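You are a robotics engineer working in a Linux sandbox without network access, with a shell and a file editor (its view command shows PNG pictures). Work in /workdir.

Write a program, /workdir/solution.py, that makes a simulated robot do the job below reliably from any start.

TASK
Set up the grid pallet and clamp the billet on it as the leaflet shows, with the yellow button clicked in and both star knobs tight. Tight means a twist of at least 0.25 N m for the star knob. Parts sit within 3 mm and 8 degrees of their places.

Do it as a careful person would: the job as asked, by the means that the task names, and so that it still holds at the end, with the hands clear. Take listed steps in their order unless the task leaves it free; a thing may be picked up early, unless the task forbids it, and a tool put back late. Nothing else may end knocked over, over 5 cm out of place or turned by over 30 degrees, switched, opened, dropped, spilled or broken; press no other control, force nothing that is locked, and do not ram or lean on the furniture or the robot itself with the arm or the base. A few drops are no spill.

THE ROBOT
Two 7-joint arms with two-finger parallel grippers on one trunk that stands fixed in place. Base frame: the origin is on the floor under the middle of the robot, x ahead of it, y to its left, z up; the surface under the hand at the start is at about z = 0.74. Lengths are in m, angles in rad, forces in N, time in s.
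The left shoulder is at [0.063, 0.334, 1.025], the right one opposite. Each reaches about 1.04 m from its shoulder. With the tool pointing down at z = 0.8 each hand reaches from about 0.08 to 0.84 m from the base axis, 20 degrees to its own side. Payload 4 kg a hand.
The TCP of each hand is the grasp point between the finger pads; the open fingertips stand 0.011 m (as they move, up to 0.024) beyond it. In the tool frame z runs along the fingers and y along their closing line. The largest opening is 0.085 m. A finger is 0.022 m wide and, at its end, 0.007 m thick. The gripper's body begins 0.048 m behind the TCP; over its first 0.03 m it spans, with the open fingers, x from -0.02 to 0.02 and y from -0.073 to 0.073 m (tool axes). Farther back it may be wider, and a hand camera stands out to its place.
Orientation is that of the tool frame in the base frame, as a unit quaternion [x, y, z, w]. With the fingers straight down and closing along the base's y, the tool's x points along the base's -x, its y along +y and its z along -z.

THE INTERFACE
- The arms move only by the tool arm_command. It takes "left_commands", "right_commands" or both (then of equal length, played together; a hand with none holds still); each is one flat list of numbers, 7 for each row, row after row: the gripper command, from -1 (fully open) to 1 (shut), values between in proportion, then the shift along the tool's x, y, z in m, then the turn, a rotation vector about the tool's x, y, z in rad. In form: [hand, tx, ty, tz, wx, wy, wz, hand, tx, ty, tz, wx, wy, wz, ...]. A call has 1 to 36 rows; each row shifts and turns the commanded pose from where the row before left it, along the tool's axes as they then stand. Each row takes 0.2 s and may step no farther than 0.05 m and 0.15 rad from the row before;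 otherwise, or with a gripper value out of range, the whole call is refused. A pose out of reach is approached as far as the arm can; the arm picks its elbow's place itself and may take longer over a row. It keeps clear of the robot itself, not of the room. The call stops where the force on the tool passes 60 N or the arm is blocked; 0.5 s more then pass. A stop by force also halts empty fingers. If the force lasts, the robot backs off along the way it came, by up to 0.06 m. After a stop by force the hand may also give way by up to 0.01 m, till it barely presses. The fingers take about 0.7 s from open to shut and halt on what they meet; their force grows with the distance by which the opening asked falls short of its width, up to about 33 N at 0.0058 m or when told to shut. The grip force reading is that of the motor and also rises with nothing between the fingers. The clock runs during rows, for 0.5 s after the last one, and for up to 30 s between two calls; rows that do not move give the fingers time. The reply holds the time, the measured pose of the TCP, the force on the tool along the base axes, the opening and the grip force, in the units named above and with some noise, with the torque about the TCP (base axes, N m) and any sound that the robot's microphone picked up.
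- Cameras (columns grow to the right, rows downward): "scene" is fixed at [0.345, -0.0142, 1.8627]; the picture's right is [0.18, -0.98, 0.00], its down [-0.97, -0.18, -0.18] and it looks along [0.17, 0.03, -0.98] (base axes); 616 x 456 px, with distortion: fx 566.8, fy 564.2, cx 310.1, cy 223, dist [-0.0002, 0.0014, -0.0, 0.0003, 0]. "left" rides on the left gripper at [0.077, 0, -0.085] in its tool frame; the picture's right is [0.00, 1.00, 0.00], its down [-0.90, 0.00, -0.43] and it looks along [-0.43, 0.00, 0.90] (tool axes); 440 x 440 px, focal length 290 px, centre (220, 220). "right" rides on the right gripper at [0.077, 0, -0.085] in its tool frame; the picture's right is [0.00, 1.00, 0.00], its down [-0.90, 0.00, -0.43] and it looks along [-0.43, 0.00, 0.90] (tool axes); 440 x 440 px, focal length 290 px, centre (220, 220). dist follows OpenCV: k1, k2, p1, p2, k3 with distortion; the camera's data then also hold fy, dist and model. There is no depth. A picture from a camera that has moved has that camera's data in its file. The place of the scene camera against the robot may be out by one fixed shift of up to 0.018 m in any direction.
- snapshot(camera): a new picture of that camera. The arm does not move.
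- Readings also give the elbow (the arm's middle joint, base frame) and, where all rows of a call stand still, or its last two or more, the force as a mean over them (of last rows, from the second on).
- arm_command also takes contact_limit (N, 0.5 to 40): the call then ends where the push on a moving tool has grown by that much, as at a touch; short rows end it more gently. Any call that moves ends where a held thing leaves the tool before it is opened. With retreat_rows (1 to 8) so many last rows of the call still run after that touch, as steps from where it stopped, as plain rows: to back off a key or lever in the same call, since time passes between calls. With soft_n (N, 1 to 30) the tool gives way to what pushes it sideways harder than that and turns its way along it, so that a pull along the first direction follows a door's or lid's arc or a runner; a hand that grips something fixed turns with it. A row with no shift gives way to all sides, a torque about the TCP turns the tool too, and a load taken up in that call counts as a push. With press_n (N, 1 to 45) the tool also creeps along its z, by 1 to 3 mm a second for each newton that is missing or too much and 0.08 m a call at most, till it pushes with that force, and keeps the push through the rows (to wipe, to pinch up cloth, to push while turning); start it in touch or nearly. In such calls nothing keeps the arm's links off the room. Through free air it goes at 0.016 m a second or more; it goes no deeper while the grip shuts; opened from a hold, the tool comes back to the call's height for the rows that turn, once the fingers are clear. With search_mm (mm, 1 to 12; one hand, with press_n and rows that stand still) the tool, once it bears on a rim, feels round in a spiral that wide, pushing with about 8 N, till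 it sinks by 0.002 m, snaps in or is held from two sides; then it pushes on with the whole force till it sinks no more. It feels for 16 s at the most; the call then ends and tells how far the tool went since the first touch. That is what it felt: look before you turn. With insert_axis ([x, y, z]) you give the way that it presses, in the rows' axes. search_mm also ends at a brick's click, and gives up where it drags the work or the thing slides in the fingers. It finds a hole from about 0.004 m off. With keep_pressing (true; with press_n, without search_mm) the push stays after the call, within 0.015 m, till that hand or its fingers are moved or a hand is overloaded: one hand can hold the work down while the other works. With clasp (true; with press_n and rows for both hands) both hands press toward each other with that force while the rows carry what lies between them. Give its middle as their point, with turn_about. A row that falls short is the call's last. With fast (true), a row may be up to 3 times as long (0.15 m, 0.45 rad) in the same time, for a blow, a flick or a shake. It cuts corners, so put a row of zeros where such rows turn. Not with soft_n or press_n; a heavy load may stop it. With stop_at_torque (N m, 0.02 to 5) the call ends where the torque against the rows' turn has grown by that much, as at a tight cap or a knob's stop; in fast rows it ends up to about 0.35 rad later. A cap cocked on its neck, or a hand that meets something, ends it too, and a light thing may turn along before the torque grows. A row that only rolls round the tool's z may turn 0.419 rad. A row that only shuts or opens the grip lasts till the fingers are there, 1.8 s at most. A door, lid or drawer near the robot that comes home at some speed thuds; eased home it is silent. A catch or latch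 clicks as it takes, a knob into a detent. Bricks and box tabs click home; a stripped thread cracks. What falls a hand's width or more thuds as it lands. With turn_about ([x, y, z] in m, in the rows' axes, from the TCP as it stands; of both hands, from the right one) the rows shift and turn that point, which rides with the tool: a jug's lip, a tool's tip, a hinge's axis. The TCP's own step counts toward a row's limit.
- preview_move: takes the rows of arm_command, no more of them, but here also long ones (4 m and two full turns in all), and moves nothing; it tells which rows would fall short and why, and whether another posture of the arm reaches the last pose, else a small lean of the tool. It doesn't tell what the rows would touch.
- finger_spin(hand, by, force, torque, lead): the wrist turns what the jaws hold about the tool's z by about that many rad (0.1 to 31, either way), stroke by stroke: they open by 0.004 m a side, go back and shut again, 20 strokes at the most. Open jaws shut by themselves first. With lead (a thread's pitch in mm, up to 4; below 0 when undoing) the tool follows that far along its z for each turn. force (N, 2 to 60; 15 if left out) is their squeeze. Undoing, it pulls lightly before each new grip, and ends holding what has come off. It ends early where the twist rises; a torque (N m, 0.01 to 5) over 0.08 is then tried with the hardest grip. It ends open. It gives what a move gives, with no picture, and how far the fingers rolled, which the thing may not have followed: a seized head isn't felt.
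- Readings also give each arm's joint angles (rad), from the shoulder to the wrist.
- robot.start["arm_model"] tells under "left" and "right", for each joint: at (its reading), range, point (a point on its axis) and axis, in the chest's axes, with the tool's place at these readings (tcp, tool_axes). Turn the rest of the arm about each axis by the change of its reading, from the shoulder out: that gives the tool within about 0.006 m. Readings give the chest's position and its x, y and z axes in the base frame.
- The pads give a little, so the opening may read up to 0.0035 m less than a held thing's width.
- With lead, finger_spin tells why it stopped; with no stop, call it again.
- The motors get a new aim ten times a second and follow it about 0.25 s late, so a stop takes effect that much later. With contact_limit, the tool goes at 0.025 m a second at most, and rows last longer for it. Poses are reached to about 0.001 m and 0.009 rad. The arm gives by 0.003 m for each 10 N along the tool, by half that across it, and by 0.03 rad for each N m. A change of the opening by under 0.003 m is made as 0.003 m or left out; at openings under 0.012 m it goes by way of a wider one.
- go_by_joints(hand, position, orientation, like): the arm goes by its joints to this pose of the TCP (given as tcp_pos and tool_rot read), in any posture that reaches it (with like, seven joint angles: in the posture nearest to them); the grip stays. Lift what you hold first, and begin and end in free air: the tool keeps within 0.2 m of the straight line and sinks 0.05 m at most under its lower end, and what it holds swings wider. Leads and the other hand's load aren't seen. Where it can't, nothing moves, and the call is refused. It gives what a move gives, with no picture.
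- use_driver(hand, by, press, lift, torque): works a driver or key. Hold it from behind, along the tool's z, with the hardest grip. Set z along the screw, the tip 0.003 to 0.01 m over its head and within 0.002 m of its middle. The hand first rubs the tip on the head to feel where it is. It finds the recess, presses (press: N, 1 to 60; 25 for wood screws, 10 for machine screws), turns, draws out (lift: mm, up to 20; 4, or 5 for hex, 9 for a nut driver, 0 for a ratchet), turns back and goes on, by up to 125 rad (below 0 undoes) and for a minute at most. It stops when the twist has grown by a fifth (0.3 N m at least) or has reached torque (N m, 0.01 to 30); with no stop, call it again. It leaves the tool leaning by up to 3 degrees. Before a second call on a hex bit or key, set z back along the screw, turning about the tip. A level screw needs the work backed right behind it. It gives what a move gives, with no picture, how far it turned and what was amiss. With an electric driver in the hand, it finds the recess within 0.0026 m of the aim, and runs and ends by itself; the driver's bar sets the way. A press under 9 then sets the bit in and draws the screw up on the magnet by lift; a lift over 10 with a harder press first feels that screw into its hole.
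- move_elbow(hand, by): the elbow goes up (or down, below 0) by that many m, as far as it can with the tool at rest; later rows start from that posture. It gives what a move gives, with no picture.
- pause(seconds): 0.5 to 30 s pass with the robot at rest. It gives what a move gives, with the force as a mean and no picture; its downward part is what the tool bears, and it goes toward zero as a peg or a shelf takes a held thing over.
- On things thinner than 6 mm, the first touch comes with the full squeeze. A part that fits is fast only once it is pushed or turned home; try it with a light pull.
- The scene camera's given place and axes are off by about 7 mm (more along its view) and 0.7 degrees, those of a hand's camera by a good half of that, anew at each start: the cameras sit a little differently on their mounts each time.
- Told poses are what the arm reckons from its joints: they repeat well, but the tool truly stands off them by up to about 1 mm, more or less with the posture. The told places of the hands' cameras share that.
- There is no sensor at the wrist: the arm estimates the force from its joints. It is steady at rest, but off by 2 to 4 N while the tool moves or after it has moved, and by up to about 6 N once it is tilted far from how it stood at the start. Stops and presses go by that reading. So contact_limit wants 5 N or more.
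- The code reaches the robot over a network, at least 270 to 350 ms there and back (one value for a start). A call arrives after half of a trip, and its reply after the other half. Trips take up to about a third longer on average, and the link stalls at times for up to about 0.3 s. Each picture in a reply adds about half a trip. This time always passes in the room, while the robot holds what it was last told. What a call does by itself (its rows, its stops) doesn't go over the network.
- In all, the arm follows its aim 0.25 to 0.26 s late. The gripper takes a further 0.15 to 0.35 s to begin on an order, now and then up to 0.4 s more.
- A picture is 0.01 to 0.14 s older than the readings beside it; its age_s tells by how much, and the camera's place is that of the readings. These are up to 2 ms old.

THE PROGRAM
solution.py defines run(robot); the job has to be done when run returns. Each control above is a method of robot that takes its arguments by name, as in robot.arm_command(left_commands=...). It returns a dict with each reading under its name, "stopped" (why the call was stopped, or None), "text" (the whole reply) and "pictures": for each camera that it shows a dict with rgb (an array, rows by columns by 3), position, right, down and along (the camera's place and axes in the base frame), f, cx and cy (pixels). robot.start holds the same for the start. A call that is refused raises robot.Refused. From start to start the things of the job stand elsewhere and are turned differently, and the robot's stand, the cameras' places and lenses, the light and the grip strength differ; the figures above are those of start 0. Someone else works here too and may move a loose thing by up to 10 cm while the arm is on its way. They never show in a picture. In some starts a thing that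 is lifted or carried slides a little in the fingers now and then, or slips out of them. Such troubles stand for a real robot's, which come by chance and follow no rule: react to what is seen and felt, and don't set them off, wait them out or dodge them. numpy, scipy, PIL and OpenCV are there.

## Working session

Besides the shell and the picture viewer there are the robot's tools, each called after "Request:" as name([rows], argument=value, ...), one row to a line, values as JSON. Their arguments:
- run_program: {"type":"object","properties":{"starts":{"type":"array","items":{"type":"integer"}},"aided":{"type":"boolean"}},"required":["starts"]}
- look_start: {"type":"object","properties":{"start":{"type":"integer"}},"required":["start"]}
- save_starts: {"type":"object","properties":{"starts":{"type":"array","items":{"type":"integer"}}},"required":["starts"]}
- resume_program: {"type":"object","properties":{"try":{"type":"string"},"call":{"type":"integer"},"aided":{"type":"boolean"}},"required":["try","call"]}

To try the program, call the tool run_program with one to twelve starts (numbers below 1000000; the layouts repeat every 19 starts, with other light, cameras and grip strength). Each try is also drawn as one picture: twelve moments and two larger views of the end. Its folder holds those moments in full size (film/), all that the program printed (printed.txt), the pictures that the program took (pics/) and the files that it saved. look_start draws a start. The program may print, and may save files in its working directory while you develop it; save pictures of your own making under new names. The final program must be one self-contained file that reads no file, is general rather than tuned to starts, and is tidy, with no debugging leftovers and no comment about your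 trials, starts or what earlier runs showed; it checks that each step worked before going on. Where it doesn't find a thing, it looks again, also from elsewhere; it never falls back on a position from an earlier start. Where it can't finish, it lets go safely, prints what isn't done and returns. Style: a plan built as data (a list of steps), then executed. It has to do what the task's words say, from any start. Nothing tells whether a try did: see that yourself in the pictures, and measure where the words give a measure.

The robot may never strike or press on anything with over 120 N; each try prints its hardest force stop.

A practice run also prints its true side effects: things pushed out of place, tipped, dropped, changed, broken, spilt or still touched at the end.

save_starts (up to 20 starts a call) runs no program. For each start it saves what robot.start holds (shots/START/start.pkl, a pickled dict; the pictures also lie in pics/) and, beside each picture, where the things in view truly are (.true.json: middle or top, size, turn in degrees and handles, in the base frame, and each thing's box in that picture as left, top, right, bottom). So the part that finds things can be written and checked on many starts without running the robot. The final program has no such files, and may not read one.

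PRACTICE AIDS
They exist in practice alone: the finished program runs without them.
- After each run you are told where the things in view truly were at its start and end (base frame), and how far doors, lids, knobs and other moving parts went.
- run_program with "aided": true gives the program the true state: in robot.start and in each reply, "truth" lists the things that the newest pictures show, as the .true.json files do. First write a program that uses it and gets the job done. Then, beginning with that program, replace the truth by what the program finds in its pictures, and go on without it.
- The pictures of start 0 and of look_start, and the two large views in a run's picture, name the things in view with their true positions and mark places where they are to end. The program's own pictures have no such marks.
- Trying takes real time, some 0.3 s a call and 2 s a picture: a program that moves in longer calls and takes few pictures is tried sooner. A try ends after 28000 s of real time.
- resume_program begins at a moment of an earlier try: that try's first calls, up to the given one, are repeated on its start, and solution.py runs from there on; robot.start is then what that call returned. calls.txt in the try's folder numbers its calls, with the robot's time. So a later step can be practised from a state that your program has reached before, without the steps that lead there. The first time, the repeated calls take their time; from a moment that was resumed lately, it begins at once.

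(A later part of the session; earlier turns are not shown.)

Request:
run_program(starts=[12,13,14,16,17,18,0,2])

```text
start 12: the program ran to its end; ended at 1399 s after 470 calls; force stops 0; side effects: none; picture: runs/023_start12/film.png
truly, at the start (base frame, m): grid pallet middle [0.601, -0.121, 0.788], turned -89.0 degrees; rest pad middle [0.739, -0.118, 0.751], turned 124.0 degrees; rest pad middle [0.562, 0.226, 0.751], turned 83.0 degrees; rest pad middle [0.633, 0.281, 0.751], turned 139.0 degrees; rest pad middle [0.445, 0.17, 0.751], turned 125.0 degrees; stop pin middle [0.535, -0.522, 0.76], turned -55.0 degrees; stop pin middle [0.67, -0.531, 0.76], turned 104.0 degrees; stop pin middle [0.55, -0.391, 0.76], turned -75.0 degrees; heel post middle [0.482, -0.043, 0.764], turned -38.0 degrees; heel post middle [0.778, 0.055, 0.764], turned -33.0 degrees; aluminium billet middle [0.441, -0.185, 0.752], turned -142.0 degrees; side jaw middle [0.424, -0.433, 0.755], turned -86.0 degrees; strap clamp middle [0.446, 0.031, 0.747], turned -123.0 degrees; thick washer middle [0.724, 0.006, 0.744], turned 64.0 degrees; strap clamp middle [0.522, 0.061, 0.747], turned 77.0 degrees; thick washer middle [0.419, -0.069, 0.744], turned 145.0 degrees
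truly, at the end (base frame, m): grid pallet middle [0.601, -0.122, 0.788], turned -89.0 degrees; stop pin middle [0.571, -0.062, 0.775], turned 29.0 degrees; stop pin middle [0.633, -0.152, 0.775], turned 58.0 degrees; stop pin middle [0.632, -0.092, 0.775], turned -103.0 degrees; heel post middle [0.602, -0.032, 0.777], turned 99.0 degrees; heel post middle [0.603, -0.212, 0.777], turned 2.0 degrees; aluminium billet middle [0.595, -0.123, 0.789], turned 90.0 degrees; side jaw middle [0.549, -0.122, 0.773], turned -90.0 degrees; strap clamp middle [0.604, -0.186, 0.808], turned -90.0 degrees; thick washer middle [0.603, -0.182, 0.819], turned 65.0 degrees; strap clamp middle [0.603, -0.057, 0.808], turned 91.0 degrees; thick washer middle [0.602, -0.062, 0.819], turned 134.0 degrees; star knob middle [0.603, -0.182, 0.835], turned -1.0 degrees; data button middle [0.663, -0.211, 0.767], turned -65.0 degrees; jaw holder middle [0.481, -0.43, 0.751], turned -89.0 degrees; pin holder middle [0.616, -0.349, 0.751], turned -103.0 degrees

start 13: the program ran to its end; ended at 1752 s after 603 calls; force stops 0; side effects: none; picture: runs/023_start13/film.png
truly, at the start (base frame, m): grid pallet middle [0.562, -0.052, 0.788], turned -95.0 degrees; rest pad middle [0.684, 0.072, 0.751], turned -32.0 degrees; rest pad middle [0.558, 0.272, 0.751], turned -178.0 degrees; rest pad middle [0.361, 0.04, 0.751], turned -135.0 degrees; rest pad middle [0.566, 0.107, 0.751], turned 38.0 degrees; stop pin middle [0.587, -0.23, 0.76], turned 163.0 degrees; stop pin middle [0.708, -0.458, 0.76], turned 178.0 degrees; stop pin middle [0.722, -0.3, 0.76], turned -77.0 degrees; heel post middle [0.675, 0.183, 0.764], turned 94.0 degrees; heel post middle [0.559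, 0.231, 0.764], turned 167.0 degrees; aluminium billet middle [0.404, -0.238, 0.752], turned -152.0 degrees; side jaw middle [0.476, -0.438, 0.755], turned -111.0 degrees; strap clamp middle [0.384, 0.173, 0.747], turned 62.0 degrees; thick washer middle [0.711, 0.114, 0.744], turned 79.0 degrees; strap clamp middle [0.499, 0.284, 0.747], turned 96.0 degrees; thick washer middle [0.621, 0.299, 0.744], turned 113.0 degrees
truly, at the end (base frame, m): grid pallet middle [0.561, -0.052, 0.788], turned -95.0 degrees; stop pin middle [0.591, -0.085, 0.775], turned -119.0 degrees; stop pin middle [0.538, 0.01, 0.775], turned -138.0 degrees; stop pin middle [0.596, -0.025, 0.775], turned -93.0 degrees; heel post middle [0.556, -0.142, 0.778], turned -12.0 degrees; aluminium billet middle [0.556, -0.051, 0.789], turned -95.0 degrees; side jaw middle [0.51, -0.048, 0.773], turned -94.0 degrees; strap clamp middle [0.569, 0.011, 0.808], turned 86.0 degrees; thick washer middle [0.559, -0.112, 0.819], turned 114.0 degrees; strap clamp middle [0.558, -0.117, 0.808], turned -95.0 degrees; star knob middle [0.558, -0.112, 0.835], turned -152.0 degrees; star knob middle [0.568, 0.007, 0.835], turned 123.0 degrees; data button middle [0.615, -0.147, 0.767], turned 74.0 degrees; jaw holder middle [0.41, -0.365, 0.751], turned -77.0 degrees; pin holder middle [0.62, -0.35, 0.751], turned -90.0 degrees; socket screw middle [0.6, 0.817, 0.761], turned -90.0 degrees
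mount the rest pad on C3: the rest pad slipped out of the fingers
mount the rest pad on C3: the rest pad doesn't sit right
mount the rest pad on C3: the rest pad isn't where it was
mount the rest pad on C2: the rest pad slipped out of the fingers
mount the rest pad on E2: the rest pad slipped out of the fingers
mount the side jaw on C1 and E1: the fingers met something beside the side jaw

start 14: the program ran to its end; ended at 1521 s after 502 calls; force stops 0; side effects: none; picture: runs/023_start14/film.png
truly, at the start (base frame, m): grid pallet middle [0.586, -0.162, 0.788], turned -85.0 degrees; rest pad middle [0.465, 0.143, 0.751], turned 104.0 degrees; rest pad middle [0.365, 0.017, 0.751], turned -128.0 degrees; rest pad middle [0.345, -0.019, 0.751], turned 82.0 degrees; rest pad middle [0.704, 0.301, 0.751], turned 161.0 degrees; stop pin middle [0.328, -0.323, 0.76], turned -149.0 degrees; stop pin middle [0.695, -0.517, 0.76], turned -70.0 degrees; stop pin middle [0.659, -0.539, 0.76], turned -8.0 degrees; heel post middle [0.678, 0.012, 0.764], turned -93.0 degrees; heel post middle [0.646, 0.275, 0.764], turned 170.0 degrees; aluminium billet middle [0.401, -0.099, 0.752], turned 82.0 degrees; side jaw middle [0.373, -0.238, 0.755], turned 54.0 degrees; strap clamp middle [0.508, 0.07, 0.747], turned -124.0 degrees; thick washer middle [0.693, 0.275, 0.744], turned -52.0 degrees; strap clamp middle [0.4, 0.267, 0.747], turned 64.0 degrees; thick washer middle [0.402, 0.016, 0.744], turned 123.0 degrees
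truly, at the end (base frame, m): grid pallet middle [0.586, -0.162, 0.788], turned -85.0 degrees; stop pin middle [0.621, -0.188, 0.775], turned -155.0 degrees; stop pin middle [0.553, -0.104, 0.775], turned -75.0 degrees; stop pin middle [0.616, -0.129, 0.775], turned 27.0 degrees; heel post middle [0.596, -0.251, 0.777], turned -59.0 degrees; heel post middle [0.58, -0.072, 0.777], turned 178.0 degrees; aluminium billet middle [0.581, -0.164, 0.789], turned 95.0 degrees; side jaw middle [0.535, -0.166, 0.773], turned -85.0 degrees; strap clamp middle [0.583, -0.098, 0.808], turned 95.0 degrees; thick washer middle [0.592, -0.221, 0.819], turned -42.0 degrees; strap clamp middle [0.594, -0.226, 0.808], turned -85.0 degrees; star knob middle [0.582, -0.102, 0.835], turned -112.0 degrees; star knob middle [0.593, -0.221, 0.835], turned -62.0 degrees; data button middle [0.656, -0.246, 0.767], turned 72.0 degrees; jaw holder middle [0.43, -0.43, 0.751], turned -90.0 degrees; pin holder middle [0.62, -0.4, 0.751], turned -90.0 degrees
mount the washer on F3: the washer isn't where it was

start 16: the program ran to its end; ended at 1393 s after 470 calls; force stops 0; side effects: none; picture: runs/023_start16/film.png
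truly, at the start (base frame, m): grid pallet middle [0.545, -0.135, 0.788], turned -92.0 degrees; rest pad middle [0.414, 0.078, 0.751], turned -98.0 degrees; rest pad middle [0.63, 0.013, 0.751], turned 54.0 degrees; rest pad middle [0.671, 0.137, 0.751], turned -128.0 degrees; rest pad middle [0.502, 0.113, 0.751], turned -13.0 degrees; stop pin middle [0.398, -0.33, 0.76], turned -84.0 degrees; stop pin middle [0.538, -0.498, 0.76], turned 112.0 degrees; stop pin middle [0.69, -0.417, 0.76], turned 77.0 degrees; heel post middle [0.387, 0.243, 0.764], turned -43.0 degrees; heel post middle [0.426, 0.203, 0.764], turned 139.0 degrees; aluminium billet middle [0.386, -0.037, 0.752], turned -68.0 degrees; side jaw middle [0.299, -0.548, 0.755], turned 171.0 degrees; strap clamp middle [0.452, 0.107, 0.747], turned -71.0 degrees; thick washer middle [0.347, 0.191, 0.744], turned 63.0 degrees; strap clamp middle [0.34, 0.078, 0.747], turned 9.0 degrees; thick washer middle [0.393, 0.132, 0.744], turned 3.0 degrees
truly, at the end (base frame, m): grid pallet middle [0.545, -0.135, 0.788], turned -92.0 degrees; stop pin middle [0.575, -0.167, 0.775], turned -162.0 degrees; stop pin middle [0.519, -0.074, 0.775], turned 99.0 degrees; stop pin middle [0.578, -0.107, 0.775], turned 92.0 degrees; heel post middle [0.55, -0.046, 0.777], turned 22.0 degrees; heel post middle [0.543, -0.226, 0.777], turned 60.0 degrees; aluminium billet middle [0.54, -0.134, 0.789], turned -92.0 degrees; side jaw middle [0.493, -0.134, 0.773], turned -92.0 degrees; strap clamp middle [0.544, -0.199, 0.808], turned -92.0 degrees; thick washer middle [0.548, -0.076, 0.819], turned 112.0 degrees; strap clamp middle [0.549, -0.071, 0.808], turned 88.0 degrees; thick washer middle [0.544, -0.195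, 0.819], turned 101.0 degrees; star knob middle [0.548, -0.076, 0.835], turned 59.0 degrees; star knob middle [0.544, -0.195, 0.835], turned 175.0 degrees; data button middle [0.603, -0.228, 0.767], turned 67.0 degrees; jaw holder middle [0.351, -0.452, 0.751], turned -81.0 degrees

start 17: the program ran to its end; ended at 1550 s after 531 calls; force stops 0; side effects: none; picture: runs/023_start17/film.png
truly, at the start (base frame, m): grid pallet middle [0.671, -0.089, 0.788], turned 74.0 degrees; rest pad middle [0.763, 0.31, 0.751], turned 172.0 degrees; rest pad middle [0.761, 0.069, 0.751], turned 73.0 degrees; rest pad middle [0.395, 0.08, 0.751], turned -87.0 degrees; rest pad middle [0.517, 0.197, 0.751], turned 53.0 degrees; stop pin middle [0.747, -0.38, 0.76], turned 45.0 degrees; stop pin middle [0.584, -0.439, 0.76], turned -169.0 degrees; stop pin middle [0.734, -0.262, 0.76], turned 61.0 degrees; heel post middle [0.558, 0.335, 0.764], turned -76.0 degrees; heel post middle [0.755, 0.223, 0.764], turned 26.0 degrees; aluminium billet middle [0.496, -0.136, 0.752], turned 71.0 degrees; side jaw middle [0.477, -0.344, 0.755], turned 129.0 degrees; strap clamp middle [0.475, 0.071, 0.747], turned -37.0 degrees; thick washer middle [0.629, 0.353, 0.744], turned -82.0 degrees; strap clamp middle [0.494, 0.301, 0.747], turned 106.0 degrees; thick washer middle [0.813, 0.143, 0.744], turned 168.0 degrees
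truly, at the end (base frame, m): grid pallet middle [0.671, -0.089, 0.788], turned 74.0 degrees; stop pin middle [0.649, -0.052, 0.775], turned 30.0 degrees; stop pin middle [0.681, -0.155, 0.775], turned 84.0 degrees; stop pin middle [0.633, -0.11, 0.775], turned 22.0 degrees; heel post middle [0.644, -0.175, 0.777], turned -44.0 degrees; heel post middle [0.695, -0.002, 0.777], turned -50.0 degrees; aluminium billet middle [0.677, -0.091, 0.789], turned 74.0 degrees; side jaw middle [0.721, -0.104, 0.773], turned 74.0 degrees; strap clamp middle [0.651, -0.15, 0.808], turned -107.0 degrees; thick washer middle [0.652, -0.147, 0.819], turned -89.0 degrees; strap clamp middle [0.688, -0.027, 0.808], turned 73.0 degrees; star knob middle [0.686, -0.031, 0.835], turned 108.0 degrees; star knob middle [0.653, -0.146, 0.835], turned -78.0 degrees; data button middle [0.637, 0.014, 0.768], turned 74.0 degrees; jaw holder middle [0.566, -0.314, 0.751], turned -99.0 degrees; pin holder middle [0.67, -0.35, 0.751], turned -90.0 degrees
mount the rest pad on E2: the rest pad slipped out of the fingers
mount the billet on the pads: the billet slipped out of the fingers
mount the side jaw on C1 and E1: the fingers met something beside the side jaw

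start 18: the program ran to its end; ended at 1572 s after 546 calls; force stops 0; side effects: none; picture: runs/023_start18/film.png
truly, at the start (base frame, m): grid pallet middle [0.629, -0.03, 0.788], turned -90.0 degrees; rest pad middle [0.671, 0.128, 0.751], turned -112.0 degrees; rest pad middle [0.759, 0.256, 0.751], turned -71.0 degrees; rest pad middle [0.488, 0.293, 0.751], turned 117.0 degrees; rest pad middle [0.401, 0.11, 0.751], turned 148.0 degrees; stop pin middle [0.759, 0.055, 0.76], turned 74.0 degrees; stop pin middle [0.689, -0.182, 0.76], turned 141.0 degrees; stop pin middle [0.736, -0.343, 0.76], turned 134.0 degrees; heel post middle [0.508, 0.152, 0.764], turned 39.0 degrees; heel post middle [0.567, 0.289, 0.764], turned -178.0 degrees; aluminium billet middle [0.464, -0.102, 0.752], turned 120.0 degrees; side jaw middle [0.549, -0.308, 0.755], turned 117.0 degrees; strap clamp middle [0.767, 0.35, 0.747], turned -168.0 degrees; thick washer middle [0.431, 0.026, 0.744], turned -151.0 degrees; strap clamp middle [0.542, 0.286, 0.747], turned 118.0 degrees; thick washer middle [0.469, 0.218, 0.744], turned 81.0 degrees
truly, at the end (base frame, m): grid pallet middle [0.628, -0.03, 0.788], turned -90.0 degrees; stop pin middle [0.66, 0.0, 0.775], turned 66.0 degrees; stop pin middle [0.6, 0.031, 0.775], turned -166.0 degrees; stop pin middle [0.66, -0.06, 0.775], turned 146.0 degrees; heel post middle [0.63, -0.119, 0.777], turned 177.0 degrees; heel post middle [0.63, 0.06, 0.778], turned 5.0 degrees; aluminium billet middle [0.622, -0.03, 0.789], turned 89.0 degrees; side jaw middle [0.576, -0.029, 0.773], turned -91.0 degrees; strap clamp middle [0.63, -0.094, 0.808], turned -88.0 degrees; thick washer middle [0.631, 0.03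, 0.819], turned 88.0 degrees; strap clamp middle [0.63, 0.033, 0.808], turned 89.0 degrees; thick washer middle [0.63, -0.089, 0.819], turned 122.0 degrees; star knob middle [0.63, -0.09, 0.835], turned -118.0 degrees; star knob middle [0.63, 0.03, 0.835], turned -141.0 degrees; jaw holder middle [0.48, -0.33, 0.751], turned -89.0 degrees
mount the stop pin on B2: the stop pin slipped out of the fingers
mount the side jaw on C1 and E1: the side jaw slipped out of the fingers

start 0: the program ran to its end; ended at 1584 s after 543 calls; force stops 0; side effects: none; picture: runs/023_start0/film.png
truly, at the start (base frame, m): grid pallet middle [0.57, 0.009, 0.788], turned -105.0 degrees; rest pad middle [0.444, 0.309, 0.751], turned -152.0 degrees; rest pad middle [0.385, 0.203, 0.751], turned 70.0 degrees; rest pad middle [0.391, 0.249, 0.751], turned -21.0 degrees; rest pad middle [0.393, 0.394, 0.751], turned 76.0 degrees; stop pin middle [0.581, -0.217, 0.76], turned 178.0 degrees; stop pin middle [0.719, -0.412, 0.76], turned 161.0 degrees; stop pin middle [0.582, -0.419, 0.76], turned -60.0 degrees; heel post middle [0.463, 0.148, 0.749], turned 9.0 degrees; heel post middle [0.46, 0.418, 0.764], turned -143.0 degrees; aluminium billet middle [0.403, -0.045, 0.752], turned -93.0 degrees; side jaw middle [0.363, -0.151, 0.755], turned 7.0 degrees; strap clamp middle [0.661, 0.434, 0.747], turned 143.0 degrees; thick washer middle [0.381, 0.06, 0.744], turned 60.0 degrees; strap clamp middle [0.567, 0.435, 0.747], turned -175.0 degrees; thick washer middle [0.46, 0.182, 0.744], turned 54.0 degrees
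truly, at the end (base frame, m): grid pallet middle [0.57, 0.009, 0.788], turned -105.0 degrees; stop pin middle [0.608, 0.03, 0.775], turned -152.0 degrees; stop pin middle [0.592, -0.028, 0.775], turned 174.0 degrees; stop pin middle [0.558, 0.074, 0.775], turned 35.0 degrees; heel post middle [0.549, -0.078, 0.777], turned 100.0 degrees; heel post middle [0.595, 0.096, 0.777], turned -30.0 degrees; aluminium billet middle [0.564, 0.011, 0.789], turned -105.0 degrees; side jaw middle [0.519, 0.022, 0.773], turned -105.0 degrees; strap clamp middle [0.589, 0.071, 0.808], turned 75.0 degrees; thick washer middle [0.555, -0.05, 0.819], turned 165.0 degrees; strap clamp middle [0.556, -0.053, 0.808], turned -105.0 degrees; star knob middle [0.556, -0.049, 0.835], turned -77.0 degrees; star knob middle [0.587, 0.067, 0.835], turned -126.0 degrees; data button middle [0.606, -0.094, 0.767], turned 100.0 degrees; jaw holder middle [0.43, -0.33, 0.751], turned -90.0 degrees; control desk middle [0.46, -0.87, 0.779], turned -96.0 degrees
mount the button on G5: the button lies otherwise than it seemed

start 2: the program ran to its end; ended at 1592 s after 543 calls; force stops 0; side effects: none; picture: runs/023_start2/film.png
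truly, at the start (base frame, m): grid pallet middle [0.569, -0.073, 0.788], turned -92.0 degrees; rest pad middle [0.435, 0.15, 0.751], turned -173.0 degrees; rest pad middle [0.484, 0.243, 0.751], turned 73.0 degrees; rest pad middle [0.34, 0.082, 0.751], turned -16.0 degrees; rest pad middle [0.402, 0.014, 0.751], turned 65.0 degrees; stop pin middle [0.351, -0.256, 0.76], turned -126.0 degrees; stop pin middle [0.689, -0.292, 0.76], turned -16.0 degrees; stop pin middle [0.6, -0.229, 0.76], turned 38.0 degrees; heel post middle [0.485, 0.297, 0.764], turned 37.0 degrees; heel post middle [0.339, 0.039, 0.764], turned -36.0 degrees; aluminium billet middle [0.397, -0.109, 0.752], turned -159.0 degrees; side jaw middle [0.738, -0.397, 0.755], turned -22.0 degrees; strap clamp middle [0.515, 0.113, 0.747], turned 120.0 degrees; thick washer middle [0.739, 0.208, 0.744], turned -58.0 degrees; strap clamp middle [0.811, 0.153, 0.747], turned 53.0 degrees; thick washer middle [0.543, 0.384, 0.744], turned -60.0 degrees
truly, at the end (base frame, m): grid pallet middle [0.569, -0.073, 0.788], turned -92.0 degrees; stop pin middle [0.599, -0.104, 0.775], turned -16.0 degrees; stop pin middle [0.602, -0.045, 0.775], turned -56.0 degrees; stop pin middle [0.542, -0.012, 0.775], turned 20.0 degrees; heel post middle [0.567, -0.163, 0.777], turned -128.0 degrees; aluminium billet middle [0.563, -0.072, 0.789], turned 89.0 degrees; side jaw middle [0.516, -0.07, 0.773], turned -92.0 degrees; strap clamp middle [0.573, -0.01, 0.808], turned 88.0 degrees; thick washer middle [0.567, -0.132, 0.819], turned -109.0 degrees; strap clamp middle [0.568, -0.138, 0.808], turned -92.0 degrees; star knob middle [0.568, -0.133, 0.835], turned -125.0 degrees; star knob middle [0.572, -0.013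, 0.835], turned 35.0 degrees; data button middle [0.626, -0.165, 0.767], turned 96.0 degrees; jaw holder middle [0.43, -0.38, 0.751], turned -90.0 degrees; pin holder middle [0.62, -0.35, 0.751], turned -90.0 degrees
mount the button on G5: the button slipped out of the fingers
```

```bash
cd /workdir; ls; wc -l src/*; cat build.py; ls runs | tail -20
```

```text
base.py
build.py
cal.py
cal0.npy
cal0.py
data.py
dbg.py
dbg2.py
det.py
dev.py
devhooks.py
dims.py
e1.py
e2.py
e3.py
e4.py
ed.py
ev.py
fd.py
fg.py
fg2.py
fv.py
k0.py
kin.py
lf.py
lg.sh
m0.py
mc.py
mcd.py
mounts.pkl
off.py
pics
pl.py
runs
sheet.py
shots
solution.py
src
src_old1
src_old2
src_old3
start0
t1.py
t10.py
t11.py
t2.py
t3.py
t4.py
t5.py
t6.py
t7.py
t8.py
t9.py
tri.py
v
   92 src/a_geom.py
   89 src/b_shapes.py
   42 src/b_shapes2.py
  211 src/c_view.py
   31 src/c_view2.py
  220 src/c_view3.py
  117 src/d_reach.py
  163 src/d_route.py
  240 src/e_arm.py
  608 src/f_job.py
 1813 total
"""build.py [final] [last=N] [resume=run/stateNN.pkl]"""
import glob,sys,pickle,re
a=dict(x.split('=') if '=' in x else (x,1) for x in sys.argv[1:])
src=''.join(open(f).read() for f in sorted(glob.glob('/workdir/src/*.py')))
if 'final' in a:
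    out=[];ded=False
    for l in src.split('\n'):
        if l.endswith('#DEV'): ded=l.strip().startswith('if not dev_begin'); continue
        out.append(l[4:] if ded else l); ded=False
    src=re.sub(r'\n{4,}','\n\n\n','\n'.join(out))
else:
    res=open(a['resume'],'rb').read() if 'resume' in a else None
    if res: print('call',pickle.loads(res)['call'])
    src+='\nDEV_RUN=True\nFORCE=[%s]\nONLY=[%s]\nLAST=%s\nMAXM=%s\nMAXT=%s\nRESUME=%r\n'%(a.get('force',''),a.get('only',''),a.get('last',99),a.get('maxm',4),a.get('maxt',1800),res)+open('/workdir/devhooks.py').read()
open('/workdir/solution.py','w').write(src); compile(src,'s','exec')
020_start1
020_start3
020_start4
020_start5
021_start11
021_start15
021_start3
021_start6
022_start10
022_start15
022_start4
022_start9
023_start0
023_start12
023_start13
023_start14
023_start16
023_start17
023_start18
023_start2
```

```bash
cd /workdir; cat src/a_geom.py src/b_shapes.py src/b_shapes2.py
```

```text
"""Sets up the grid pallet and clamps the billet on it, as the leaflet shows.

The hand cameras find the parts by fitting their shapes to the pictures. Each
step of PLAN is then done by one or more pick-and-place hops, which are checked
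for reach and clearance beforehand and by a look afterwards.
"""
import re
from collections import Counter
from contextlib import suppress
from dataclasses import dataclass
from functools import cache, cached_property, partial
from itertools import product
from typing import NamedTuple

import cv2
import numpy as np
from numpy.linalg import inv, norm
from scipy.spatial import ConvexHull
from scipy.spatial.transform import Rotation

MM = 0.001
X, Y, Z = np.eye(3)
HANDS = ("left", "right")
TABLE_Z = 0.74


# ---------------------------------------------------------------- geometry

def unit(v):
    return v / np.maximum(norm(v, axis=-1, keepdims=True), 1e-12)


def wrap(angle):
    return (angle + np.pi) % (2 * np.pi) - np.pi


def rot(vector):
    return Rotation.from_rotvec(vector).as_matrix()


def rotvec(matrix):
    return Rotation.from_matrix(matrix).as_rotvec()


def angle_between(a, b):
    return float(np.arccos(np.clip(unit(a) @ unit(b), -1, 1)))


def turn_onto(a, b):
    """The least rotation that takes direction a to direction b."""
    axis = np.cross(a, b)
    if norm(axis) < 1e-9:
        axis = np.cross(a, Y if abs(a[1]) < 0.9 else X)
    return rot(unit(axis) * angle_between(a, b))


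def frame(rotation=np.eye(3), position=(0, 0, 0)):
    pose = np.eye(4)
    pose[:3, :3], pose[:3, 3] = rotation, position
    return pose


def flat(x, y, z, yaw=0.0):
    return frame(rot(Z * yaw), (x, y, z))


def twist(v):
    return frame(rot(v[3:6]), v[:3])


def apply(pose, points):
    return points @ pose[:3, :3].T + pose[:3, 3]


def shifted(pose, shift):
    return frame(pose[:3, :3], pose[:3, 3] + shift)


def yaw_of(pose):
    return float(np.arctan2(pose[1, 0], pose[0, 0]))


def tool_rotation(yaw, tilt, roll=0.0):
    """Yaw 0 has the camera on the far side; a positive tilt brings the camera on top."""
    return rot(Z * yaw) @ rot(X * roll) @ rot(-Y * tilt) @ np.diag([1.0, -1.0, -1.0])


def tool_angles(rotation):
    yaw, roll, pitch = Rotation.from_matrix(rotation @ np.diag([1.0, -1.0, -1.0])).as_euler("ZXY")
    return np.array([yaw, -pitch, roll])




# ---------------------------------------------------------------- shapes (in mm)

GREY = 0


class Paint(NamedTuple):
    channel: int            # the picture's channel that shows it
    sign: int               # of that channel's step from outside to inside; 0 for either
    exactness: float = 1.0  # of its edges: glints make them vague
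    sides: float = 1.0      # how well the edges show that don't bound a top face


BLUE, GREEN, RED, YELLOW = (Paint(channel, 1) for channel in range(1, 5))
BLACK, BRIGHT, BRASS = Paint(GREY, -1), Paint(GREY, 1), YELLOW._replace(sides=0.4)
METAL, STEEL = Paint(GREY, 0, sides=0.1), Paint(GREY, 0, exactness=0.2)


def hull_planes(points):
    planes = ConvexHull(points).equations
    return planes[np.unique(planes[:, :3].round(3), axis=0, return_index=True)[1]]


def edge_samples(starts, ends, faces_a, faces_b, paint, spacing):
    """Rows of: point, tangent, the normals of the two faces, length, paint."""
    starts, ends, faces_a, faces_b = (np.reshape(a, (-1, 3)) for a in (starts, ends, faces_a, faces_b))
    lengths = norm(ends - starts, axis=1)
    counts = np.ceil(lengths / (spacing * MM)).astype(int)
    edge = np.repeat(np.arange(len(counts)), counts)
    along = np.concatenate([(np.arange(n) + 0.5) / n for n in counts])[:, None]
    span = (ends - starts)[edge]
    return np.c_[starts[edge] + along * span, unit(span), faces_a[edge], faces_b[edge],
                 (lengths / counts)[edge], np.tile(paint, (len(edge), 1))]


@dataclass
class Solid:
    """A piece of a shape: its edges for the cameras, and a convex core that hides things."""
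    edges: np.ndarray
    corners: np.ndarray
    core: np.ndarray


def loft(rings, paint, spacing=2.5, inset=0.4):
    """The solid through a stack of outlines, which run anticlockwise round the stack's axis."""
    rings = np.asarray(rings, float) * MM
    ahead = np.roll(rings, -1, axis=1)
    sides = unit(np.cross(ahead[1:] - rings[:-1], rings[1:] - ahead[:-1]))
    cap = np.broadcast_to(unit(np.cross(rings[0], ahead[0]).sum(0)), (1, *rings.shape[1:]))
    faces = np.concatenate([-cap, sides, cap])
    edges = np.r_[edge_samples(rings, ahead, faces[:-1], faces[1:], paint, spacing),
                  edge_samples(rings[:-1], rings[1:], np.roll(sides, 1, axis=1), sides, paint, spacing)]
    corners = rings.reshape(-1, 3)
    return Solid(edges, corners, hull_planes(corners) + [0, 0, 0, inset * MM])


def circle(radius, z, x=0.0, y=0.0, count=24):
    angles = np.arange(count) * 2 * np.pi / count
    radius = radius / np.cos(np.pi / count) ** 0.7
    return np.c_[x + radius * np.cos(angles), y + radius * np.sin(angles), np.full(count, z)]


def rod(radius, low, high, paint, chamfers=(0, 0), x=0.0, y=0.0):
    profile = {low + chamfers[0]: radius, high - chamfers[1]: radius,
               low: radius - chamfers[0], high: radius - chamfers[1]}
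    return loft([circle(profile[z], z, x, y) for z in sorted(profile)], paint)


def block(xs, ys, zs, paint=BLACK, spacing=2.5):
    outline = [(xs[0], ys[0]), (xs[1], ys[0]), (xs[1], ys[1]), (xs[0], ys[1])]
    return loft([[(x, y, z) for x, y in outline] for z in zs], paint, spacing)


def hole(radius, z, paint, x=0.0, y=0.0, facing=1, count=12):
    """The rim of a hole in a level face, as edge samples."""
    rim = circle(radius * np.cos(np.pi / count) ** -0.3, z, x, y, count) * MM
    ahead = np.roll(rim, -1, axis=0)
    inward = unit(rim.mean(0) - (rim + ahead) / 2)
    return edge_samples(rim, ahead, facing * Z + 0 * rim, 0.01 * inward - facing * Z, paint, 10)


class Shape:
    def __init__(self, solids, holes=()):
        self.solids = solids
        self.edges = np.concatenate([solid.edges for solid in solids] + list(holes))
        self.corners = np.concatenate([solid.corners for solid in solids] or [self.edges[:, :3]])
        self.centre = (self.corners.min(0) + self.corners.max(0)) / 2
        self.radius = norm(self.corners - self.centre, axis=1).max()


FULL_OPENING = 0.085
PIECES_IN_VIEW = 9
BOX_CORNERS = np.array([[x, y, z] for x in (0, 1) for y in (0, 1) for z in (0, 1)])


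def fingertip(opening):
    """How far the fingertips stand beyond the TCP."""
    return np.sqrt(0.0575 ** 2 - (opening / 2 - 0.0057) ** 2) - 0.033


def gripper(opening):
    """The hand as boxes in the tool frame, each by its eight corners, the fingers first."""
    inner, tip = opening / 2 / MM, fingertip(opening) / MM
    crank = 0.8 * (1 - opening / FULL_OPENING) - 0.119
    knuckle = np.array([30.6, -83.5]) + 31.7 * np.array([np.cos(crank), np.sin(crank)])

    def link(a, b, width, thickness):
        along = np.subtract(b, a)
        across = unit(along)[::-1] * [thickness, -thickness]
        return np.c_[(BOX_CORNERS[:, 0] - 0.5) * width,
                     a + BOX_CORNERS[:, 2:] * along + (BOX_CORNERS[:, 1:2] - 0.5) * across]

    finger = [link((inner + 3.75, tip - 38), (inner + 3.75, tip), 22, 7.5),
              link((inner + 19, tip - 50), (inner + 7, tip - 8), 20, 13),
              link((13.2, -77.5), (inner + 10, tip - 40), 39, 12),
              link(knuckle - [0, 6], (inner + 25, tip - 43), 27, 14)]
    rest = [link((0, -78), (0, -48), 40, 56), link((0, -150), (0, -78), 76, 82),
            link((0, -360), (0, -150), 90, 90), link((0, -118), (0, -72), 30, 42) - [41, 0, 0],
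            link((0, -124), (0, -76), 66, 34) + [68, 0, 0]]
    return np.array(finger + [piece * [1, -1, 1] for piece in finger] + rest) * MM


def finger_pad(side):
    """The edges of the dark inner face of a wide open finger."""
    starts = np.array([(11, 43.85, -23), (-11, 42.55, -23), (-8, 42.55, 11.2)]) * [MM, side * MM, MM]
    spans, outward = np.array([31 * Z, 31 * Z, 16 * X]) * MM, np.array([X, -X, Z])
    return edge_samples(starts, starts + spans, [-side * Y] * 3, side * Y + 0.01 * outward, BLACK, 1.0)


FINGER_PADS = Shape([], [finger_pad(1), finger_pad(-1)])
```

```bash
cd /workdir; cat src/c_view.py src/c_view2.py
```

```text
# ---------------------------------------------------------------- pictures

CAMERA = frame(np.array([[0, -0.9026, -0.4305], [1, 0, 0], [0, -0.4305, 0.9026]]), (0.077, 0, -0.085))


class View:
    """A picture of a hand's camera, with the camera's place on the tool and the opening of the fingers."""

    def __init__(self, picture, lens, mount, opening=None):
        axes = np.array([picture["right"], picture["down"], picture["along"]]).T
        self.told = frame(Rotation.from_matrix(axes).as_matrix(), picture["position"])
        self.tool = self.told @ inv(frame(CAMERA[:3, :3], lens))
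        self.picture, self.lens, self.mount, self.opening = picture, lens, mount, opening
        self.focal, self.centre = picture["f"], np.array([picture["cx"], picture["cy"]]) - 0.5
        self.size = len(picture["rgb"])

    @cached_property
    def layers(self):
        """Brightness and the depth of each colour, one below the other; what the gripper hides is blank."""
        rgb = cv2.GaussianBlur(self.picture["rgb"].astype(np.float32), (0, 0), 0.6) + 1
        blank = np.ones(rgb.shape[:2], np.uint8)
        blank[1:-1, 1:-1] = 0
        for corners in () if self.opening is None else gripper(self.opening)[:PIECES_IN_VIEW]:
            self.cover(blank, apply(self.tool, corners))
        seen = rgb[blank == 0]
        r, g, b = np.moveaxis(rgb / np.median(seen / seen.mean(1, keepdims=True), axis=0), 2, 0)
        layers = np.stack([(r + g + b) / 3, b - np.maximum(r, g), g - np.maximum(r, b),
                           r - g - abs(g - b), np.minimum(r, g) - b]).clip(0)
        layers /= np.median(layers[GREY][blank == 0])
        layers[:, blank > 0] = np.nan
        return layers.reshape(-1, rgb.shape[1])

    @property
    def camera(self):
        return self.told @ twist(self.mount)

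    def pixels(self, local):
        return local[..., :2] / np.maximum(local[..., 2:], 0.01) * self.focal + self.centre

    def cover(self, mask, corners):
        outline = cv2.convexHull(self.pixels(apply(inv(self.camera), corners)).astype(np.int32))
        cv2.fillConvexPoly(mask, outline, 1)
        cv2.polylines(mask, [outline], True, 1, 4)

    def sample(self, channel, pixels):
        pixels = pixels.astype(np.float32).clip(0, self.size - 1)
        rows = pixels[..., 1] + np.float32(self.size) * np.asarray(channel, np.float32)
        return cv2.remap(self.layers, pixels[..., 0], rows, cv2.INTER_LINEAR)

    def shows(self, point):
        return bool(np.isfinite(self.sample(GREY, self.pixels(apply(inv(self.camera), point))[None, None])))


def hidden(points, eye, shape, pose):
    """Which points the shape hides from the eye."""
    points, eye = apply(inv(pose), points), apply(inv(pose), eye)
    result = np.zeros(len(points), bool)
    for solid in shape.solids:
        near = points @ solid.core[:, :3].T + solid.core[:, 3]
        far = solid.core[:, :3] @ eye + solid.core[:, 3]
        crossing = near / (near - far + 1e-12)
        enter = np.where(near > far, crossing, 0).max(1)
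        leave = np.where(near > far, 1, crossing).min(1)
        result |= np.maximum(enter, 0) < leave
    return result


class Contour:
    """The edges of a shape that a view should show, in the camera's axes and as pixels."""

    def __init__(self, view, shape, pose, others=(), most=2000):
        camera = view.camera
        eye = apply(inv(pose), camera[:3, 3])
        edges = shape.edges
        rays = eye - edges[:, :3]
        front_a, front_b = (edges[:, 6:9] * rays).sum(1) > 0, (edges[:, 9:12] * rays).sum(1) > 0
        crease = front_a & front_b & ((edges[:, 6:9] * edges[:, 9:12]).sum(1) < 0.75)
        index = np.flatnonzero((front_a != front_b) | crease)
        stride = 1 + len(index) // most
        index = index[::stride]
        points = apply(pose, edges[index, :3])
        clear = ~hidden(points, camera[:3, 3], shape, pose)
        sight = unit(apply(pose, shape.centre) - camera[:3, 3])
        for other in others:
            offset = other.centre - camera[:3, 3]
            if norm(offset - sight * (offset @ sight)) < other.shape.radius + 1.3 * shape.radius:
                clear &= ~hidden(points, camera[:3, 3], other.shape, other.pose)
        self.index = index[clear]
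        edges, self.crease = edges[self.index], crease[self.index]
        relative = inv(camera) @ pose
        self.points = apply(relative, edges[:, :3])
        across = np.cross(unit(self.points), edges[:, 3:6] @ relative[:3, :3].T)
        outward = (edges[:, 6:9] + edges[:, 9:12]) @ relative[:3, :3].T
        self.across = unit(across) * np.sign((across * outward).sum(1, keepdims=True))
        self.pixels, self.normals = view.pixels(self.points), unit(self.across[:, :2])
        scale = view.focal / np.maximum(self.points[:, 2], 0.01)
        self.gain = scale / norm(self.across[:, :2], axis=1).clip(0.1)
        upper = np.maximum(edges[:, 6:9] @ pose[2, :3], edges[:, 9:12] @ pose[2, :3]) > 0.8
        bend = 1 - (edges[:, 6:9] * edges[:, 9:12]).sum(1)
        salience = np.where(upper, 1, edges[:, 16]) * np.where(self.crease & (edges[:, 16] == 1), 0.4 * bend, 1)
        self.weights = stride * edges[:, 12] * norm(across, axis=1) * scale * salience
        self.exactness = edges[:, 15]
        self.channels = np.where(self.crease, GREY, edges[:, 13])[:, None]
        self.signs = np.where(self.crease, 0, edges[:, 14])[:, None]
        self.view = view

    def sample(self, pixels):
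        return self.view.sample(GREY, pixels) + 0.3, self.view.sample(self.channels, pixels)

    def contrast(self, grey_in, paint_in, grey_out, paint_out):
        """The step in brightness or in depth of colour, counted in the sense that the paint asks for."""
        steps = np.where(self.channels == GREY, 2 * (grey_in - grey_out) / (grey_in + grey_out),
                         paint_in / grey_in - paint_out / grey_out)
        return np.where(self.signs == 0, abs(steps), (steps * self.signs).clip(0))

    def find_edges(self, reach):
        """For each sample the distance to the likeliest edge in pixels, and the trust in it."""
        offsets = np.arange(-np.ceil(reach) - 2, np.ceil(reach) + 2.1, 0.5)
        grey, paint = self.sample(self.pixels[:, None] + self.normals[:, None] * offsets[:, None])
        wide = self.contrast(grey[:, :-8], paint[:, :-8], grey[:, 8:], paint[:, 8:])
        narrow = self.contrast(grey[:, 2:-6], paint[:, 2:-6], grey[:, 6:-2], paint[:, 6:-2])
        contrast = np.nan_to_num(np.where(self.channels == GREY, narrow, 0.7 * wide))
        slope = np.hypot(grey[:, 1:-5] - grey[:, 5:-1], (paint[:, 1:-5] - paint[:, 5:-1]) * (self.channels != GREY))
        before, here, after = slope[:, :-2], slope[:, 1:-1], slope[:, 2:]
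        offsets = offsets[4:-4]
        peak = (here >= before) & (here > after)
        best = (peak * np.sqrt(contrast) * np.exp(-0.7 * (offsets / reach) ** 2)).argmax(1)
        before, here, after, peak, contrast = (a[np.arange(len(best)), best] for a in (before, here, after, peak, contrast))
        distance = offsets[best] + np.where(peak, 0.25 * (after - before) / (2 * here - before - after).clip(1e-6), 0)
        self.weights = self.weights * np.isfinite(wide[:, len(offsets) // 2])
        return distance, peak * contrast ** 2 / (contrast ** 2 + 0.07 ** 2)


SLIDE = np.diag([0.01, 0.01, 0.001, 0.002, 0.002, 0.3])
FREE = np.diag([0.01, 0.01, 0.005, 0.15, 0.15, 0.3])
BEARINGS = np.array([[np.cos(angle), np.sin(angle)] for angle in np.arange(6) * np.pi / 6])
MOUNT_SPREAD = np.array([0.004, 0.004, 0.008, 0.01, 0.01, 0.01])
FINGER_WEIGHT = 20


@dataclass
class Match:
    pose: np.ndarray
    support: float          # the share of the expected edges that the pictures show, the worst bearing counting half
    evidence: float         # their length, less a part of that of all expected edges


def measure_edges(contour, reach):
    """For each sample the distance to its edge, the trust in that edge, and its weight in a fit."""
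    distance, trust = contour.find_edges(reach)
    spread = 1.8 + 30 * (0.25 * MM * contour.gain) ** 2
    return distance, trust, contour.weights * contour.exactness * trust / spread / (1 + (2.5 * distance / reach) ** 2)


def fit(shape, pose, views, freedom=SLIDE, reaches=(4, 3, 2, 1.5), others=(), mount=None, fingers=None):
    """Moves a shape onto its edges in the views.

    The rows of freedom are the likely shifts and turns about its centre. A camera's mount is fitted along,
    and is then also held by a view of the fingers.
    """
    centre, start = apply(pose, shape.centre), pose
    count = len(freedom)
    state = np.r_[np.zeros(count), [] if mount is None else mount / MOUNT_SPREAD]
    for reach in reaches:
        normal, gradient = np.eye(len(state)), -state
        found, total = np.zeros(len(BEARINGS)), np.full(len(BEARINGS), 8.0)
        contours = [Contour(view, shape, pose, others) for view in views]
        for contour in contours + ([Contour(fingers, FINGER_PADS, fingers.tool)] if fingers else []):
            if not len(contour.index):
                continue
            distance, trust, weights = measure_edges(contour, reach)
            camera = contour.view.camera
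            across = contour.across @ camera[:3, :3].T
            slopes = np.c_[across, np.cross(apply(camera, contour.points) - centre, across)] @ freedom.T
            if contour.view is fingers:
                slopes, weights = 0 * slopes, FINGER_WEIGHT * weights
            if mount is not None:
                slopes = np.c_[slopes, -np.c_[contour.across, np.cross(contour.points, contour.across)] * MOUNT_SPREAD]
            slopes *= contour.gain[:, None]
            normal += slopes.T @ (slopes * weights[:, None])
            gradient = gradient + slopes.T @ (weights * distance)
            slack = (0.7 + 0.4 * MM * contour.gain) / contour.exactness ** 0.3
            shares = contour.weights[:, None] * (unit(across[:, :2]) @ BEARINGS.T) ** 2
            found += (trust * np.exp(-0.5 * (distance / slack) ** 2)) @ shares
            total += shares.sum(0)
        state = state + np.linalg.solve(normal, gradient)
        move = state[:count] @ freedom
        pose = frame(rot(move[3:]), centre + move[:3]) @ shifted(start, -centre)
        if mount is not None:
            mount[:] = state[count:] * MOUNT_SPREAD
    support = (found.sum() / total.sum() + (found / total).min()) / 2
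    return Match(pose, support, (support - 0.45) * total.mean())


def view_of_fingers(views):
    """The mean of views with the fingers wide open: they stay sharp in it, and all else fades."""
    last = views[-1]
    rgb = np.mean([view.picture["rgb"] for view in views if view.opening > FULL_OPENING - MM], axis=0)
    return View({**last.picture, "rgb": rgb}, last.lens, last.mount)


def fit_mount(views):
    """Fits how a camera sits on its gripper to where its views show the fingers."""
    fingers, tries = view_of_fingers(views), []
    for shift in product((-0.005, 0, 0.005), (-0.005, 0, 0.005), (-0.008, 0, 0.008)):
        fingers.mount = np.r_[shift, 0, 0, 0]
        match = fit(FINGER_PADS, fingers.tool, [], SLIDE, (10, 7, 5, 3, 2, 1.5), mount=fingers.mount, fingers=fingers)
        tries.append((match.support, fingers.mount))
    views[-1].mount[:] = max(tries, key=lambda entry: entry[0])[1]


def resting(shape, rotation, x, y, floor):
    """The pose of a shape with its centre over (x, y) and its lowest point on a floor."""
    centre = rotation @ shape.centre
    return frame(rotation, (x - centre[0], y - centre[1], floor - (shape.corners @ rotation[2]).min()))


def search(shape, poses, views, radius, others=()):
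    """Tries each pose at all places within a radius and fits the best of them."""
    step = np.clip(shape.radius / 20, 2 * MM, 8 * MM)
    ticks = np.arange(-(radius // step), radius // step + 1) * step
    shifts = np.array([(x, y, 0) for x in ticks for y in ticks if np.hypot(x, y) <= radius])
    ranked = []
    for pose in poses:
        found, total = np.zeros(len(shifts)), np.full(len(shifts), 15.0)
        for view in views[:3] if shape.radius < 0.1 else views:
            contour = Contour(view, shape, pose, others, most=90)
            if not len(contour.index):
                continue
            places = view.pixels(contour.points[:, None] + shifts @ view.camera[:3, :3])
            width = (contour.normals * (0.8 * step * view.focal / contour.points[:, 2:].clip(0.05)).clip(1.5))[:, None]
            strength = contour.contrast(*contour.sample(places - width), *contour.sample(places + width))
            found += contour.weights @ np.nan_to_num(strength / (strength + 0.15))
            total += contour.weights @ (np.isfinite(strength) + 0.03)
        best = np.argmax(found / total)
        ranked.append((found[best] / total[best], shifted(pose, shifts[best])))
    ranked.sort(key=lambda entry: -entry[0])
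    reaches = np.array([4, 3, 2, 1.5]) * (step / (2 * MM)) ** np.array([0.7, 0.5, 0.3, 0])
    return max((fit(shape, pose, views, SLIDE, reaches, others) for _, pose in ranked[:8]),
               key=lambda match: match.evidence)
```

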